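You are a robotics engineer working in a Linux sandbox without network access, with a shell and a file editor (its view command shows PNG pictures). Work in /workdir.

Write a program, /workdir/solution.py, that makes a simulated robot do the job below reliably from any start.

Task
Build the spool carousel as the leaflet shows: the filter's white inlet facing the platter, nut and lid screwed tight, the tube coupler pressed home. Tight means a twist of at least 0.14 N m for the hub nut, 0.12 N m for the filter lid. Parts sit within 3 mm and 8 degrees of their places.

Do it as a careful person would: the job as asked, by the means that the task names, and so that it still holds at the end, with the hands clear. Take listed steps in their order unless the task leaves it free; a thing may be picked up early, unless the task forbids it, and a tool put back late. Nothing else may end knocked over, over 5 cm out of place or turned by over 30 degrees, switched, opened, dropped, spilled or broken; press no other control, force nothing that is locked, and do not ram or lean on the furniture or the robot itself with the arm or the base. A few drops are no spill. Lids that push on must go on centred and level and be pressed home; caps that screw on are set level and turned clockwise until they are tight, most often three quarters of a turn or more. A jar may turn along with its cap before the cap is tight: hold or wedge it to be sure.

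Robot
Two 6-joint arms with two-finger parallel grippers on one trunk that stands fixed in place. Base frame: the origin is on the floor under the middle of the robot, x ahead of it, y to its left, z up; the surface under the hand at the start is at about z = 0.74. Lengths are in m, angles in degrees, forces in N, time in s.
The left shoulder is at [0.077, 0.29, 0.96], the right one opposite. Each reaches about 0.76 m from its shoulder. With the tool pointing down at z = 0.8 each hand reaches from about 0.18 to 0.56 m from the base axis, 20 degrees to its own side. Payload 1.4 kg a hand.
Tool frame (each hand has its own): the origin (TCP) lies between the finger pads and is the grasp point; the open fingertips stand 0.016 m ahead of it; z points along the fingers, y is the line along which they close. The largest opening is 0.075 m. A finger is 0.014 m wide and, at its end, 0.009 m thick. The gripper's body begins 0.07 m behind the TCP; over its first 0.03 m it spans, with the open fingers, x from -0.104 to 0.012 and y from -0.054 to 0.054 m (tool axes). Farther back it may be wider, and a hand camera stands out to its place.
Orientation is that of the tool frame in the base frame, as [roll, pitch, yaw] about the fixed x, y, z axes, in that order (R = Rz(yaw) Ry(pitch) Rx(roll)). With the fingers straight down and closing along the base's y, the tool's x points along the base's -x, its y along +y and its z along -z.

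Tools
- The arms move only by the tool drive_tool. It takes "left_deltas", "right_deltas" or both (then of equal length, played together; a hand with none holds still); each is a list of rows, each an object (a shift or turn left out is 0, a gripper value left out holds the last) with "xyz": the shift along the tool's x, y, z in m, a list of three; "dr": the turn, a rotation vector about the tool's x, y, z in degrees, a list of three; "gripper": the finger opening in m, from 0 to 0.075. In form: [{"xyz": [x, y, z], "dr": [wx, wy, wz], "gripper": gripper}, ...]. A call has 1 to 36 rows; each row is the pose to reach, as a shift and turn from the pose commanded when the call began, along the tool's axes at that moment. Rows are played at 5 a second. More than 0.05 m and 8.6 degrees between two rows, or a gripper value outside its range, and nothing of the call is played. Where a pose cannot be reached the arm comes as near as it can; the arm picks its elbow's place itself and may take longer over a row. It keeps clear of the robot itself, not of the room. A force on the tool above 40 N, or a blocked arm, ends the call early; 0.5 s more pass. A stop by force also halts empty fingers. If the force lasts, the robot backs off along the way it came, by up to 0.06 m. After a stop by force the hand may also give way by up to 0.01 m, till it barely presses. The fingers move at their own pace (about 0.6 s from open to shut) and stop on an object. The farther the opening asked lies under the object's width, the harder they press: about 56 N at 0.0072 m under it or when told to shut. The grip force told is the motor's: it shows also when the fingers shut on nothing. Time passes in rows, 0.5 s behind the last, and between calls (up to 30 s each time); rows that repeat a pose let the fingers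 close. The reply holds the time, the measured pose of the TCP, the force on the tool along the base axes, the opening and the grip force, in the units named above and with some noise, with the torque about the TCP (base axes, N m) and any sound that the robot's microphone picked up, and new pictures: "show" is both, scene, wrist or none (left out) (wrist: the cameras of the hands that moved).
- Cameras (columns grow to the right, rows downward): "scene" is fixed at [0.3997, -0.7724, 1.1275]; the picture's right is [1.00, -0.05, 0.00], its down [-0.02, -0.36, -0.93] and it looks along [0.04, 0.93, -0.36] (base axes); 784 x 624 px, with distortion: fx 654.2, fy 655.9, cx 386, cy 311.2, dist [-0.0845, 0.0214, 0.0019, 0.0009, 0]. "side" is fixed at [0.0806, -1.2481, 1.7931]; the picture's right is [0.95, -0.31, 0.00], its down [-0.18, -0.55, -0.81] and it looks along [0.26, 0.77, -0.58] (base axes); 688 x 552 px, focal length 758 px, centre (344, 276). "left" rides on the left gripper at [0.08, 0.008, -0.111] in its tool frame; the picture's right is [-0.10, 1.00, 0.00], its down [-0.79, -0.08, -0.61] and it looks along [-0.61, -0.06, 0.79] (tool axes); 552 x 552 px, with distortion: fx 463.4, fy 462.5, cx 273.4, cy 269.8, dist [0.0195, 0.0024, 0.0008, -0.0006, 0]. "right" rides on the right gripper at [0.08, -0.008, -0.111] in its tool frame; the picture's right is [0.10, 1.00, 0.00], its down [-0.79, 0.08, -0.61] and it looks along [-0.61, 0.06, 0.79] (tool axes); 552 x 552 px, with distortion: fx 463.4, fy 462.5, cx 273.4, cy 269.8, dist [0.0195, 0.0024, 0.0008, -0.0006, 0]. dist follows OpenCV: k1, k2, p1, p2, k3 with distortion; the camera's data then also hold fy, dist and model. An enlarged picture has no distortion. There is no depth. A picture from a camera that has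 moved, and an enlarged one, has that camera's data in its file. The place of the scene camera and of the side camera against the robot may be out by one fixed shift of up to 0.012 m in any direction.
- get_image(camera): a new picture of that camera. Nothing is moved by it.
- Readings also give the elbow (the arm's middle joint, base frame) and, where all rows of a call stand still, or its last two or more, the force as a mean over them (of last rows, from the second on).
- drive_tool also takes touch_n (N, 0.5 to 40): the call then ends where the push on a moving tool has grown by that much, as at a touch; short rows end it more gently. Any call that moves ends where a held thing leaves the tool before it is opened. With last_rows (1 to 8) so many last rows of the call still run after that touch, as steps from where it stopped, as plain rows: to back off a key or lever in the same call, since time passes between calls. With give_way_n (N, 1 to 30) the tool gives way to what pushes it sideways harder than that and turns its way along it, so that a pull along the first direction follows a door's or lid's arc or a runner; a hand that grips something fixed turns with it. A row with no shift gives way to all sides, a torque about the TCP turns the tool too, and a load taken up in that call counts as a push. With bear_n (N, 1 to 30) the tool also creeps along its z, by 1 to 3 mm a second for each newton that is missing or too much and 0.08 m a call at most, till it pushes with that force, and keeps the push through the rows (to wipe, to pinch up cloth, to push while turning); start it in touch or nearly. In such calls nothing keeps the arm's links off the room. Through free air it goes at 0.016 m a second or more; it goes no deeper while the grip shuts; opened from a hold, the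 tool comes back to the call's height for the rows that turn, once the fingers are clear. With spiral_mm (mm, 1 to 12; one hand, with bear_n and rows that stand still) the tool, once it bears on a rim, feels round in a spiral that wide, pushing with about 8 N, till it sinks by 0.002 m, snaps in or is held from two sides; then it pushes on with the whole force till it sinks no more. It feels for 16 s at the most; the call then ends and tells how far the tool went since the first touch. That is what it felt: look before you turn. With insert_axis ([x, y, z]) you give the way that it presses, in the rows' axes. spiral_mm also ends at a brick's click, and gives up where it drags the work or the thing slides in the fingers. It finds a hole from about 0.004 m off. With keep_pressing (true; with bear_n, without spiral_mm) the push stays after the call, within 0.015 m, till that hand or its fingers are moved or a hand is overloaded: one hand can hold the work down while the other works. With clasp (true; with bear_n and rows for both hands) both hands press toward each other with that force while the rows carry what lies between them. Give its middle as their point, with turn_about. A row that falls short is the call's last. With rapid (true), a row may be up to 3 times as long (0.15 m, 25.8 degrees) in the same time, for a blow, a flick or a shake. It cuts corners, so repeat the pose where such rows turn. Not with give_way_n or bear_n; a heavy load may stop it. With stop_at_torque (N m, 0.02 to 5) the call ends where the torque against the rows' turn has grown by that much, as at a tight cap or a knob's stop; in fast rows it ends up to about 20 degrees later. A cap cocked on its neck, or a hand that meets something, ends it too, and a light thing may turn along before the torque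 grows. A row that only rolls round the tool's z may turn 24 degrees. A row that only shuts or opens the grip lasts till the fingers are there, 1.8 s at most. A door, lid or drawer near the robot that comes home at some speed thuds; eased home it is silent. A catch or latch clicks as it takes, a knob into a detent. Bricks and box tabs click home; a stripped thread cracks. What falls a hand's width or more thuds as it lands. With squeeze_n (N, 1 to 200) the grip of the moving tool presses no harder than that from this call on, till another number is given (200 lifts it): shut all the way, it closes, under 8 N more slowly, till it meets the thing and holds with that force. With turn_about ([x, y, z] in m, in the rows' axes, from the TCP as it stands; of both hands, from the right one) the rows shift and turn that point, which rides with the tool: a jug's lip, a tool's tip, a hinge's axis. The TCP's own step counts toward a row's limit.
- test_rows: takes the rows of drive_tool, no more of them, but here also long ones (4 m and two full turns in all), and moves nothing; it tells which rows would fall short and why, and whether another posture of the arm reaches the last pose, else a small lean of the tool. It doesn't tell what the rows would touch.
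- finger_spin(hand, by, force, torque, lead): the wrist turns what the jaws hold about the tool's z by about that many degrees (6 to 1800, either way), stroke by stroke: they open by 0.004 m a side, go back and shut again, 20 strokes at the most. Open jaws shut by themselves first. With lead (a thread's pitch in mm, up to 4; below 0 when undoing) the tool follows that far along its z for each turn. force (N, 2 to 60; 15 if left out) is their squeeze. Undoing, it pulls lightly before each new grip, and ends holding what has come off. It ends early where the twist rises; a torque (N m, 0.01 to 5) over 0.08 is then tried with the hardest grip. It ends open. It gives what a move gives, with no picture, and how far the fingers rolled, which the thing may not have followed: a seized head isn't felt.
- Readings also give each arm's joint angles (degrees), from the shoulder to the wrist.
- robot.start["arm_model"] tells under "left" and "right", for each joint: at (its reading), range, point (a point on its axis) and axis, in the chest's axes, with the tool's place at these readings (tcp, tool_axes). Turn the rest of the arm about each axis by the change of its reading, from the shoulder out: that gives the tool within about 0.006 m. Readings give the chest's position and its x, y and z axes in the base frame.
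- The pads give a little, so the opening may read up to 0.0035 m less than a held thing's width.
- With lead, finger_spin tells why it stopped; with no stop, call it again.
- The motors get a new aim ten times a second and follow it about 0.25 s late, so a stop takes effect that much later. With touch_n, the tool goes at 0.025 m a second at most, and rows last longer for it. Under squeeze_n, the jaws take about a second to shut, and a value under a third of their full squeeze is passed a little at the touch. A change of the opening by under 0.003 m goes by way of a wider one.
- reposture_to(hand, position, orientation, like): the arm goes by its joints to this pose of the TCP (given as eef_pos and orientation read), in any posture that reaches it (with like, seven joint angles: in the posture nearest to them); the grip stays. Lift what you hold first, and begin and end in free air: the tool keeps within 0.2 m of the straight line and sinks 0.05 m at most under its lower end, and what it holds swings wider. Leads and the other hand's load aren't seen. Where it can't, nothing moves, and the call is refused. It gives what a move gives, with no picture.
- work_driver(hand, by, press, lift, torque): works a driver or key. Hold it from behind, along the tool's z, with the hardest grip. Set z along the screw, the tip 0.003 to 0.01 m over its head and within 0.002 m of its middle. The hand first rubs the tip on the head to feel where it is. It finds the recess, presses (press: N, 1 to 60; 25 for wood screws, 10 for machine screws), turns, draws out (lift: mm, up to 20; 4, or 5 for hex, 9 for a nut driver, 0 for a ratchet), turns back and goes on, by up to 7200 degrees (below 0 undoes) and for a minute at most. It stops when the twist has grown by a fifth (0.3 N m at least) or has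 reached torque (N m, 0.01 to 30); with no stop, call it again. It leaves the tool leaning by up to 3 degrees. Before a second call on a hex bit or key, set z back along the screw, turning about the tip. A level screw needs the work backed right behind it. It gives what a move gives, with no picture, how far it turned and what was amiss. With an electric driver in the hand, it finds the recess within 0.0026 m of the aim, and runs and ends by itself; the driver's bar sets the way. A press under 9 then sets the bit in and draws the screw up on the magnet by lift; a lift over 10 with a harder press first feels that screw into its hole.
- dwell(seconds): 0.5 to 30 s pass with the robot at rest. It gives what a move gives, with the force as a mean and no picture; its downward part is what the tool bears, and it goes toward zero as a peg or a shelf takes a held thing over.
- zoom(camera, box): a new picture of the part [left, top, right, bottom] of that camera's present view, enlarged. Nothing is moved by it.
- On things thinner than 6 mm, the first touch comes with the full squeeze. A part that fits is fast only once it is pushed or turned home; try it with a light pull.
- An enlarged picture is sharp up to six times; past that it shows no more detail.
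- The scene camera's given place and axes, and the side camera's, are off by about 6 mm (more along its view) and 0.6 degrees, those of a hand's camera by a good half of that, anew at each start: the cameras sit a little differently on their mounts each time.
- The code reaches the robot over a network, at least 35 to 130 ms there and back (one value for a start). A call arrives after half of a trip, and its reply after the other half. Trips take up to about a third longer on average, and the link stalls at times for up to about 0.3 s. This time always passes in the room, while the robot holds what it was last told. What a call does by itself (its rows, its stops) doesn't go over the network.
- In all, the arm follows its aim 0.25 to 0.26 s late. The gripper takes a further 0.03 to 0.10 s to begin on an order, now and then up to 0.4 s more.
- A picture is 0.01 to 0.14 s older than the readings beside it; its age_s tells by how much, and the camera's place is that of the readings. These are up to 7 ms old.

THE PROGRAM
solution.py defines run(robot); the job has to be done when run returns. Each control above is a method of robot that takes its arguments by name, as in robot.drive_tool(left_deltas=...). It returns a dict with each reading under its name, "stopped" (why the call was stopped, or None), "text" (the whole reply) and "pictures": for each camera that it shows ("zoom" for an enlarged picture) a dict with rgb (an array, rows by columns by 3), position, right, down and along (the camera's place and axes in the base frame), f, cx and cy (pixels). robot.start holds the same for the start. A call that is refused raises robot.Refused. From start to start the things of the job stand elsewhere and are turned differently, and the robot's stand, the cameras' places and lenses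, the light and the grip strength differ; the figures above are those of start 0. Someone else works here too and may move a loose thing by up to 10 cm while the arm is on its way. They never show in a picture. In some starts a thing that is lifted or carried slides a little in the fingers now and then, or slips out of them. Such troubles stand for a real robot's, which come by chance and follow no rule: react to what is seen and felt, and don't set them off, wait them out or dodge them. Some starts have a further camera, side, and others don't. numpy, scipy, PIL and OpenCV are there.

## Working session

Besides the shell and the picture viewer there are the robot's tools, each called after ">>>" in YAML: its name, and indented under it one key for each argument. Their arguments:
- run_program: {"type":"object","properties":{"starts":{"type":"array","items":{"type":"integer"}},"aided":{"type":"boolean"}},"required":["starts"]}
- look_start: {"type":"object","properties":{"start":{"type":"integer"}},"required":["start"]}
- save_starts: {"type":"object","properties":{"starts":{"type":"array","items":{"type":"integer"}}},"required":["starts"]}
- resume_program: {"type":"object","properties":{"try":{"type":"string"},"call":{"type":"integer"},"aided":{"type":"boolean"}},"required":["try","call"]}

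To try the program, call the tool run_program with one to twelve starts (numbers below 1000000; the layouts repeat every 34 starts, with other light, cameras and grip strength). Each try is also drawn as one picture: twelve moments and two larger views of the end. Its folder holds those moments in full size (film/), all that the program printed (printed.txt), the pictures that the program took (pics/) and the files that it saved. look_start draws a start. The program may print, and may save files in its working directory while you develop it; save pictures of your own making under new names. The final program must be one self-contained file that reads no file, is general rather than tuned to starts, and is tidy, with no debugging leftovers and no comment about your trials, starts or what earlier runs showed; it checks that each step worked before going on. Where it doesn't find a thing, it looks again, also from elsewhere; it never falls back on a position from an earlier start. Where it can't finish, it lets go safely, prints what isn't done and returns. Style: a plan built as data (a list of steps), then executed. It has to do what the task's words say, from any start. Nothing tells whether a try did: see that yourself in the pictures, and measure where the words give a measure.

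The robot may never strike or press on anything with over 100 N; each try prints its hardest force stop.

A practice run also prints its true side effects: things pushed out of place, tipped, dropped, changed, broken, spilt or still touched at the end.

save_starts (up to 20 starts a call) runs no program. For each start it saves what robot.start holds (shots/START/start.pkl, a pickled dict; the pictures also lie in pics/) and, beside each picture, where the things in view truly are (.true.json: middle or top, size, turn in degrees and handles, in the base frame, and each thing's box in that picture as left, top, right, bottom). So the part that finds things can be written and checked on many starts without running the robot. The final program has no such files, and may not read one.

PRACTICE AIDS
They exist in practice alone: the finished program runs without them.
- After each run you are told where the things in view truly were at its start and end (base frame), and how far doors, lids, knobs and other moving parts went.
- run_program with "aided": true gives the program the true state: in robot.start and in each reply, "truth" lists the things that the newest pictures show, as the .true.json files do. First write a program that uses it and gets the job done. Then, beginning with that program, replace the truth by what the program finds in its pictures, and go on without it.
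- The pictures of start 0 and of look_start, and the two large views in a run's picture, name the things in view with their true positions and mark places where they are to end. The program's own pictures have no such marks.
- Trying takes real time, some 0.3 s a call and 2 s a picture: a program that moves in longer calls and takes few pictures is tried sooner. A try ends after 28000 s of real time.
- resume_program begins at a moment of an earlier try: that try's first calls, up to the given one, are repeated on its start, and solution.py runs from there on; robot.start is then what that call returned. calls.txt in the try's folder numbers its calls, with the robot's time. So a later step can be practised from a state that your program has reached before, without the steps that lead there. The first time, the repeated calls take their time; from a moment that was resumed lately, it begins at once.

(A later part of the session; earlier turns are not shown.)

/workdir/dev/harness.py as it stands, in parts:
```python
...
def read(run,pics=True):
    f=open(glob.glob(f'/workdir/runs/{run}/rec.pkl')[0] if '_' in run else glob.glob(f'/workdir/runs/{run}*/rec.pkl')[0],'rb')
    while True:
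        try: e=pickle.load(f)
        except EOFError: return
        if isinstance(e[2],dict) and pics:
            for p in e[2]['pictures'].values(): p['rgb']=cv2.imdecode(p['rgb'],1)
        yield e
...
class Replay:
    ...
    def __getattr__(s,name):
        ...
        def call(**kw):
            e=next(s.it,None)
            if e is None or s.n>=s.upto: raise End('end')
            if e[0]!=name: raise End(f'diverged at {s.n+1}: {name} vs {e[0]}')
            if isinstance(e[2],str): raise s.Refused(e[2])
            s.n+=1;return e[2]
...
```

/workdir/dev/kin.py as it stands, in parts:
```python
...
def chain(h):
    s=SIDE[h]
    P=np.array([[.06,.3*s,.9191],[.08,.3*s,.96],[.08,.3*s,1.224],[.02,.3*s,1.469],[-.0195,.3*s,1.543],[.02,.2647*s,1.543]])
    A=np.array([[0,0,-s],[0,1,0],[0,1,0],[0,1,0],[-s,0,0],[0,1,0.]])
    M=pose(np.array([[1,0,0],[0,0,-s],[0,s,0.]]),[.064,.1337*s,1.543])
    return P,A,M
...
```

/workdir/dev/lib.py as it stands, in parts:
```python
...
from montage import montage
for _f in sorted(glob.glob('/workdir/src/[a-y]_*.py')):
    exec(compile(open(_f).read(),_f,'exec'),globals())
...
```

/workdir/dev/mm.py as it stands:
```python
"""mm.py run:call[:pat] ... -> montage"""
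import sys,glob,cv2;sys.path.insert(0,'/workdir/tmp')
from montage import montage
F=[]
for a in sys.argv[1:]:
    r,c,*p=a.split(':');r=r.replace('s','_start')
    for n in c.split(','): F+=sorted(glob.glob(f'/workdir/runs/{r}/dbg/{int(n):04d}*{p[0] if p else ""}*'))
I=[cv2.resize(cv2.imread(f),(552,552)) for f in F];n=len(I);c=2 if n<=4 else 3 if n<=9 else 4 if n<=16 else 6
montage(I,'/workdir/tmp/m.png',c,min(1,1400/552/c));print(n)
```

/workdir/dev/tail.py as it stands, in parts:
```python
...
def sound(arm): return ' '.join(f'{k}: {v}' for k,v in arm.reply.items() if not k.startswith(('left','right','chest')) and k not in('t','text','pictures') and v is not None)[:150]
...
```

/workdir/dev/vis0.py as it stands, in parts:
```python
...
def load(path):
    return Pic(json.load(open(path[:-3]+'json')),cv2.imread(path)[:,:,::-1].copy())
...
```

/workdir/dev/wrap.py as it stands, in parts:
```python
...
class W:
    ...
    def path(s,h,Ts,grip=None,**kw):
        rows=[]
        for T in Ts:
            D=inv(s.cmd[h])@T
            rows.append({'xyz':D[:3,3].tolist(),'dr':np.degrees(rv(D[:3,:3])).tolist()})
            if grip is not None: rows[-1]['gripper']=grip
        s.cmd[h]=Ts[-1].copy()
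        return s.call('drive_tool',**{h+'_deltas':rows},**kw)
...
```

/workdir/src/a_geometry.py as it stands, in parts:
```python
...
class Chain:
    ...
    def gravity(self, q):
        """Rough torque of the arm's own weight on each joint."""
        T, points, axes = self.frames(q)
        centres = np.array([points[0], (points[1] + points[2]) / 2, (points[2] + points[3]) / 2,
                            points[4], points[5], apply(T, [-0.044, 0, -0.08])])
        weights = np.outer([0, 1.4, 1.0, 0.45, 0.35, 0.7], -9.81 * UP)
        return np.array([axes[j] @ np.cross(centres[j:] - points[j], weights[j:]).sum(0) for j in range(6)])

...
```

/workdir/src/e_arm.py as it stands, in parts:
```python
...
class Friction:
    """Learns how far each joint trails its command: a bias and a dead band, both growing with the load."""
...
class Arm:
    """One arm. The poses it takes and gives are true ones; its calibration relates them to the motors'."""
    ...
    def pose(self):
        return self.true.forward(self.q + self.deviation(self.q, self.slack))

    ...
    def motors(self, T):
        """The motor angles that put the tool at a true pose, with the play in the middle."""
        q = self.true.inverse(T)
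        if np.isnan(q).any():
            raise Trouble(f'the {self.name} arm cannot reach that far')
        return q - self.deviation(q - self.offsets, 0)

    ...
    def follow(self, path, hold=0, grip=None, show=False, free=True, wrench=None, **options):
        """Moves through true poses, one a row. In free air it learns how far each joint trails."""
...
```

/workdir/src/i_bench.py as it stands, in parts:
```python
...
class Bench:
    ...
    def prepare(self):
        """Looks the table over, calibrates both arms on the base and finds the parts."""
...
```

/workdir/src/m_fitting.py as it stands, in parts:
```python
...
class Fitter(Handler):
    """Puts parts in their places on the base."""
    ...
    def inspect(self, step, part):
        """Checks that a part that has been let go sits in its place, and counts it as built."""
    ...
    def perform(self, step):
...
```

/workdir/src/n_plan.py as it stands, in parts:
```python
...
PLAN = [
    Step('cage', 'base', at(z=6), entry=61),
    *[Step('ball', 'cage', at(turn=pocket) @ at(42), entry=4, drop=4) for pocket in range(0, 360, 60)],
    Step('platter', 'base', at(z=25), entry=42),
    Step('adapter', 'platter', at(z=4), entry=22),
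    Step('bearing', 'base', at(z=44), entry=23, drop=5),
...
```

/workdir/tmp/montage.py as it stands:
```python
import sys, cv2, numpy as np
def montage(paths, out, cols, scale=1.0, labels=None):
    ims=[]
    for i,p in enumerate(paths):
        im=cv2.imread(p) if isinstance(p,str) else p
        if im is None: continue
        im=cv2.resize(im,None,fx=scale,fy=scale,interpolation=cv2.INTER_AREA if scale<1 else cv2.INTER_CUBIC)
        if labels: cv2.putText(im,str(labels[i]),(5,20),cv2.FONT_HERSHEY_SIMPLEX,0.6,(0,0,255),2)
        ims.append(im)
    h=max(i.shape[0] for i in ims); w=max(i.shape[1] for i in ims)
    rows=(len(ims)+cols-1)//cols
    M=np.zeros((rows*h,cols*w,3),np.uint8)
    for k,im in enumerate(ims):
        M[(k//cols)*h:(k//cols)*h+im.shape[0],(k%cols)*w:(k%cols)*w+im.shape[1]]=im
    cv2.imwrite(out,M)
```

```bash
cd /workdir && grep -c -i "crack" runs/023*/log.txt | tr '\n' ' '; grep -h -o "heard: .*" runs/023*/log.txt | sort | uniq -c; for a in "0 197 210" "0 572 586" "3 207 219" "4 466 479" "6 204 216" "1 44 56" "7 44 56" "7 500 512"; do set -- $a; echo "== $1"; awk -F'[][]' -v a=$2 -v b=$3 '$2>=a&&$2<=b' runs/023_start$1/log.txt | grep -v -E "close|grasp|STEP" | cut -c1-120; done; grep found runs/023_start1/log.txt | grep ball;  grep found runs/023_start2/log.txt | grep -E "felt|leaf"
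```

```text
runs/023_start0/log.txt:0 runs/023_start1/log.txt:0 runs/023_start2/log.txt:0 runs/023_start3/log.txt:0 runs/023_start4/log.txt:0 runs/023_start5/log.txt:0 runs/023_start6/log.txt:0 runs/023_start7/log.txt:0       5 heard: snap
== 0
[198]   base 0.83 244 (0.2 0.3 0.7 | 0.1 0.0 0.1) z 0.0
[199]   measure ball 1.00 1.00 40 (-0.3 0.0 -0.0 | -1.3 0.4 -7.9)
[200] platter left 1.21 at 611 312 767 yaw -248 pitch -20 
[203]   measure platter 0.05 0.15 438 (7.9 -3.8 0.0 | -0.0 0.0 -1.9)
[206] found platter 0.55 [693.29 265.27 740.  ] 
[206] TROUBLE the platter was not where it had been seen
[208] platter left 6.57 at 686 266 766 yaw -4 pitch 40 
[210]   measure platter 0.72 0.98 317 (1.4 0.5 -0.7 | 0.1 0.2 -1.0)
== 0
[572]   turn 2208 at -48 [-0.98 -2.32 -6.46] [-3.  -3.2  9.4] [-0.04  0.19  0.39] 
[573]   turn 2208 at -48 [-0.07 -2.42 -4.73] [4.4 6.8 0.4] [-0.15 -0.02  0.33] 
[575]   base 0.96 48 (-0.0 0.1 0.6 | 0.2 -0.1 -0.0) z -0.4
[576]   measure nut 0.99 0.99 49 (0.5 1.1 -0.8 | 0.9 -0.7 9.4)
[577] post left 4.03 at 565 15 821 yaw -15 pitch 30 
[580]   measure post 0.38 0.00 62 (-7.7 12.5 -0.0 | 0.2 -0.1 39.5)
[583] found post 0.75 [565.3   41.06 746.  ] 
[583] TROUBLE the post was not where it had been seen
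[585] post left 3.28 at 560 42 820 yaw -1 pitch 25 
== 3
[208]   base 0.86 185 (0.7 -0.2 0.0 | -0.2 -0.0 0.1) z -0.2
[209]   measure platter 0.72 0.96 394 (0.5 -0.3 0.3 | -0.1 0.0 0.1)
[210] adapter right 2.60 at 418 -110 760 yaw 39 pitch -10 
[213]   measure adapter 0.00 0.99 225 (-7.2 3.8 0.0 | 0.0 0.0 0.0)
[216] found adapter 0.63 [ 406.13 -209.82  740.  ] 
[216] TROUBLE the adapter was not where it had been seen
[218] adapter right 2.62 at 408 -208 760 yaw 36 pitch -15 
== 4
[466]   eased [-0.24  0.75  1.45]
[468]   base 0.93 162 (0.1 0.9 -0.2 | -0.0 0.1 0.2) z -0.3
[469]   measure post 0.92 0.75 64 (-0.0 0.2 -2.8 | 0.6 -0.0 -0.3)
[470] housing left 0.89 at 450 -34 772 yaw 62 pitch -5 
[472]   measure housing 0.00 0.09 210 (-1.5 11.6 0.0 | 0.0 0.0 0.0)
[476] found housing 0.69 [ 448.78 -108.83  740.  ] 
[476] TROUBLE the housing was not where it had been seen
[478] housing right 0.76 at 449 -107 773 yaw 82 pitch -10 
== 6
[205]   base 0.79 143 (0.0 -0.2 0.6 | -0.1 0.0 -0.0) z 0.4
[206]   measure platter 0.88 0.98 405 (0.0 -0.4 -0.4 | 0.0 0.0 1.7)
[207] adapter right 4.00 at 584 -132 760 yaw -227 pitch -20 
[210]   measure adapter 0.02 0.99 231 (-13.6 -3.2 0.0 | -0.0 0.0 0.0)
[213] found adapter 0.64 [ 518.12 -149.56  740.  ] 
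[213] TROUBLE the adapter was not where it had been seen
[215] adapter right 2.75 at 516 -150 760 yaw 23 pitch 10 
== 1
[44]   down [-0.17  0.09 -0.32] q3 122
[45]   shut 23.1 22.5 [-0.27 -0.   -0.06]
[46]   put 0.72 at 368 58 853 yaw -41 pitch -5
[48]   held 0.23 716 (0.0 -0.7 -0.2 | 0.0 0.4 0.9)
[48]   slid 0.28 709 (0.3 -0.4 -2.2 | 0.8 9.3 0.7)
[48] TROUBLE the cage does not sit in the fingers as it should
[49]   put 0.01 at 301 240 786 yaw -20 pitch -5
[51]   held 0.25 724 (-0.8 -0.2 -0.3 | -0.1 -0.4 0.5)
[51]   slid 0.30 713 (-0.8 -0.0 -0.6 | 0.0 8.7 0.5)
[55] cage left 0.80 at 301 240 764 yaw -50 pitch -5 
== 7
[44]   down [-0.6  -0.75 -0.18] q3 122
[45]   shut 22.7 20.9 [-0.25 -0.65 -0.02]
[46]   put 0.66 at 306 65 854 yaw -42 pitch -10
[48]   held 0.22 712 (-0.1 -0.4 0.0 | 0.1 -0.3 0.6)
[48]   slid 0.25 745 (-1.1 -1.3 3.1 | -0.3 -8.0 0.7)
[48] TROUBLE the cage does not sit in the fingers as it should
[49]   put 0.02 at 261 220 787 yaw -20 pitch -10
[51]   held 0.23 714 (-0.3 -0.5 -0.2 | 0.1 -0.4 1.0)
[51]   slid 0.28 716 (-0.2 -0.3 -0.5 | -0.4 -0.8 1.5)
[55] cage left 0.66 at 262 220 765 yaw -20 pitch -10 
== 7
[500]   measure felt 0.79 0.99 56 (0.1 0.1 -0.3 | 0.0 0.1 -0.1)
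[503]   measure felt 0.81 0.99 57 (0.4 0.3 -0.3 | 0.0 0.0 -0.2)
[505]   down [ 0.54 -0.13  1.27] q3 78
[506]   shut 18.0 26.7 [ 0.52 -0.3   2.14]
[507]   put 11.37 at 317 -43 896 yaw -62 pitch 60
[509]   held 0.70 43 (0.6 -0.9 0.6 | 0.1 -2.3 0.1)
[509]   base 0.00 0 (0.0 0.0 -0.2 | -0.1 0.1 0.0) z 0.0
[511]   base found 0.79 (-0.6 1.3 0.2 | -0.7 0.2 -0.1)
[511] TROUBLE the base was not where it had been
[512]   put 11.04 at 315 -42 896 yaw -53 pitch 58
[38] found ball 0.97 [444.79 378.95 740.  ] 
[38] found ball 0.95 [610.   5. 740.] 
[38] found ball 0.95 [607.5   54.97 740.  ] 
[38] found ball 0.91 [ 576.43 -193.07  740.  ] 
[38] found ball 0.91 [ 470.67 -231.45  740.  ] 
[38] found ball 0.9 [161.96  43.29 740.  ] 
[38] found leaflet 0.58 [ 693.54 -116.63  740.  ] 
[38] found felt 0.68 [ 615.7  -103.61  750.  ] lying
```

```bash
cd /workdir && awk -F'[][]' '$2>=38&&$2<=44' runs/023_start1/log.txt | grep -v found | cut -c1-120;  awk -F'[][]' '$2>=495&&$2<=505' runs/023_start7/log.txt | cut -c1-120; python3 dev/mm.py 023s1:40,43,48:  023s7:48:held 023s7:509:held 023s0:580
```

```text
[38] left calibration [0.5 1.5 0.8 0.7 0.9 0.4 0.8 0.6] [0.89 0.8  0.88 0.92 0.88 0.93 0.92 0.9 ]
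[38] STEP cage t 125.2
[38] cage left 0.71 at 324 271 764 yaw -4 pitch -5 
[40]   measure cage 0.83 0.99 951 (-0.2 0.1 0.4 | 0.1 -0.0 0.0)
[40]   grasp 0.71 at 323 272 765 yaw -3 pitch -5
[43]   measure cage 0.82 0.99 810 (0.2 -0.3 0.2 | 0.1 0.0 -0.0)
[43]   grasp 0.71 at 323 272 765 yaw -4 pitch -5
[44]   down [-0.17  0.09 -0.32] q3 122
[495]   base 0.80 207 (0.6 -0.1 0.3 | -0.1 -0.3 -0.0) z 0.2
[496]   measure housing 0.80 0.99 201 (-0.4 -0.0 0.1 | 0.1 0.2 -0.2)
[497] STEP felt t 923.1
[497] felt left 14.02 at 367 268 760 yaw 2 pitch -30 
[500]   measure felt 0.79 0.99 56 (0.1 0.1 -0.3 | 0.0 0.1 -0.1)
[500]   grasp 14.11 at 368 267 759 yaw 0 pitch -30
[503]   measure felt 0.81 0.99 57 (0.4 0.3 -0.3 | 0.0 0.0 -0.2)
[503]   grasp 14.15 at 368 267 759 yaw -0 pitch -30
[505]   down [ 0.54 -0.13  1.27] q3 78
6
```

View /workdir/tmp/m.png

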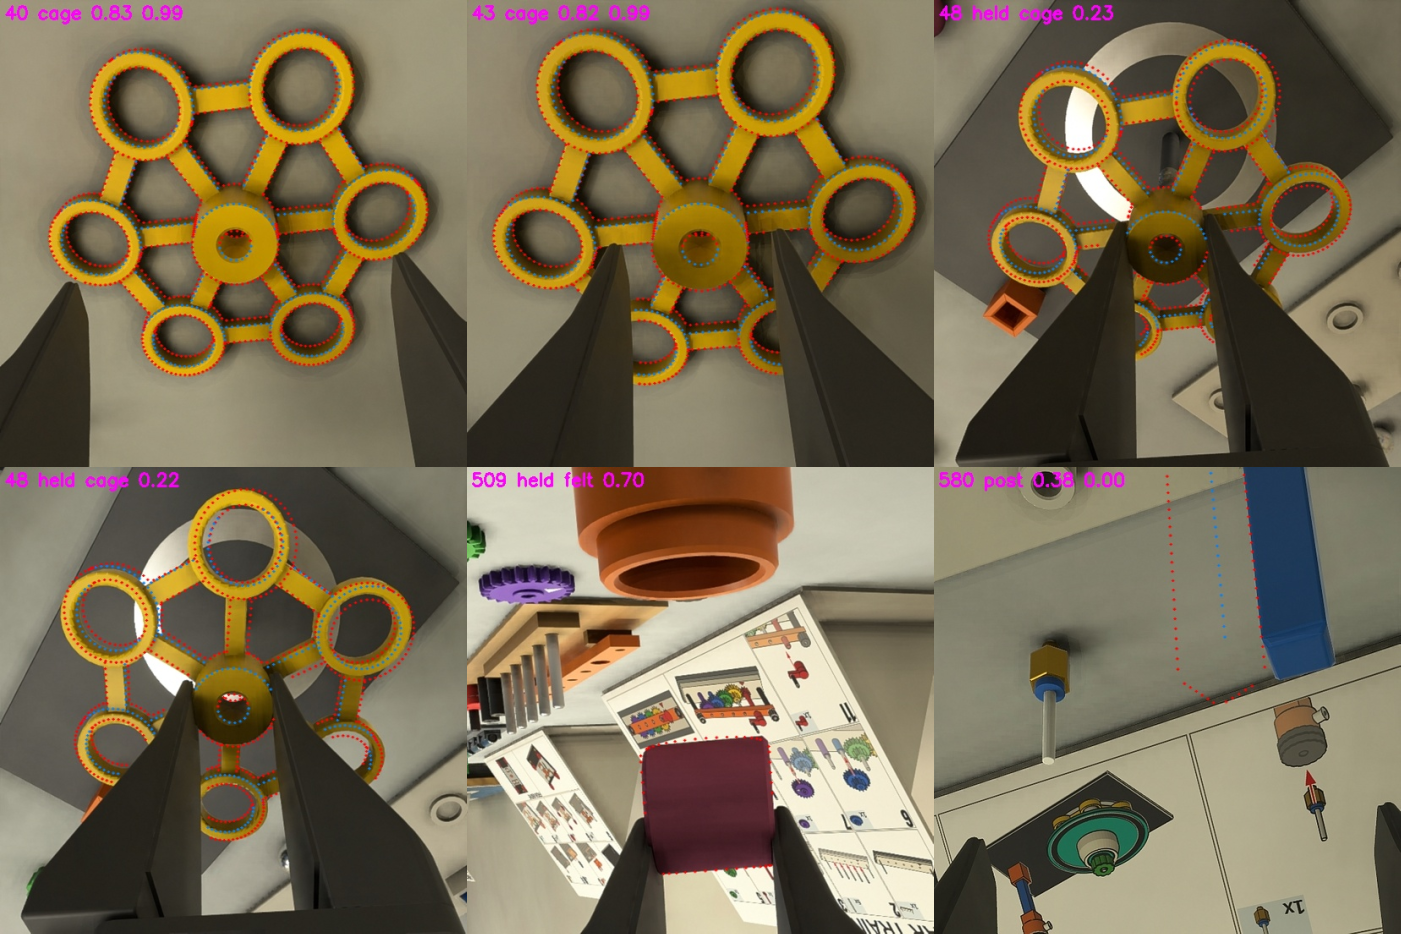

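```bash
cd /workdir && cp -r src old/src_023 && python3 - <<'E'
s=open('dev/harness.py').read()
s=s.replace("""            e=next(s.it,None)
""","""            e=next(s.it,None)
            while e is not None and e[1].get('camera')=='scene': s.n+=1;e=next(s.it,None)
""")
open('dev/harness.py','w').write(s)
s=open('dev/lib.py').read()
s=s.replace("for _f in sorted(glob.glob('/workdir/src/[a-y]_*.py')):","for _f in sorted(glob.glob(os.environ.get('SRC','/workdir/src')+'/[a-y]_*.py')):")
s+="import traceback\ndef sound(a): return ''\n"
open('dev/lib.py','w').write(s)
E
cat > dev/an18.py <<'E'
"""replays a run and records every follow() call, and the bench at each step"""
from lib import *
import lib,inspect,copy
lib.log=lambda *a:None
for name in sys.argv[1:]:
    R=Replay(name);D=[];f0=Arm.follow
    def spy(a,path,hold=0,grip=None,show=False,free=True,wrench=None,**o):
        who=[f.function for f in inspect.stack(0)[1:5]];q0,s0,v0=a.q.copy(),a.slack.copy(),a.friction.values.copy();P0=a.pose
        f0(a,path,hold,grip,show,free,wrench,**o)
        D.append(dict(n=R.n,arm=a.name,who=who,rows=len(path),q0=q0,s0=s0,q=a.q.copy(),want=a.motors(path[-1]),cmd=a.command,T=path[-1],P0=P0,P=a.pose,v=v0,play=a.play.copy(),g=a.chain.gravity(a.q),grip=grip,load=b.load.part.kind if b.load else None,way=W[0]))
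    W=[None];l0=Friction.lead
    def lead(s,way,load): W[0]=way.copy();return l0(s,way,load)
    Arm.follow=spy;Friction.lead=lead
    b=Fitter(R,PLAN);S=[]
    try:
        b.prepare()
        for step in PLAN:
            S.append(dict(n=R.n,things=[(t.kind,t.pose.copy(),t in b.built) for t in b.things],clutter=b.clutter,wall=b.wall,area=b.area.points,arms=[(a.errors.copy(),a.mount.copy(),a.white.copy()) for a in b.arms]))
            b.perform(step)
    except (End,Trouble) as e: print(name,'ended',R.n,e)
    Arm.follow=f0;Friction.lead=l0
    pickle.dump((D,S),open(f'/workdir/runs/{name}/follow.pkl','wb'));print(name,len(D),R.n,flush=True)
E
cd dev; export OMP_NUM_THREADS=1 SRC=/workdir/old/src_023; (python3 an18.py 023_start0 023_start1 023_start2 023_start3 > ../tmp/a1.txt 2>&1 & python3 an18.py 023_start4 023_start5 023_start6 023_start7 > ../tmp/a2.txt 2>&1; wait); cat ../tmp/a1.txt ../tmp/a2.txt
```

```text
023_start0 599 782
023_start1 ended 222 the ball is out of reach
023_start1 153 222
023_start2 ended 541 the felt is out of reach
023_start2 403 541
023_start3 499 638
023_start4 489 629
023_start5 458 613
023_start6 465 614
023_start7 ended 546 the base was not where it had been
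023_start7 391 546
```

```bash
cd /workdir && wc -l src/*
```

```text
   190 src/a_geometry.py
   207 src/b_solids.py
   114 src/c_parts.py
   210 src/d_vision.py
   248 src/e_arm.py
    63 src/f_calibration.py
   258 src/g_finding.py
   128 src/h_room.py
   227 src/i_bench.py
    91 src/j_grasps.py
   269 src/k_handling.py
    99 src/l_screwing.py
   288 src/m_fitting.py
    34 src/n_plan.py
  2426 total
```

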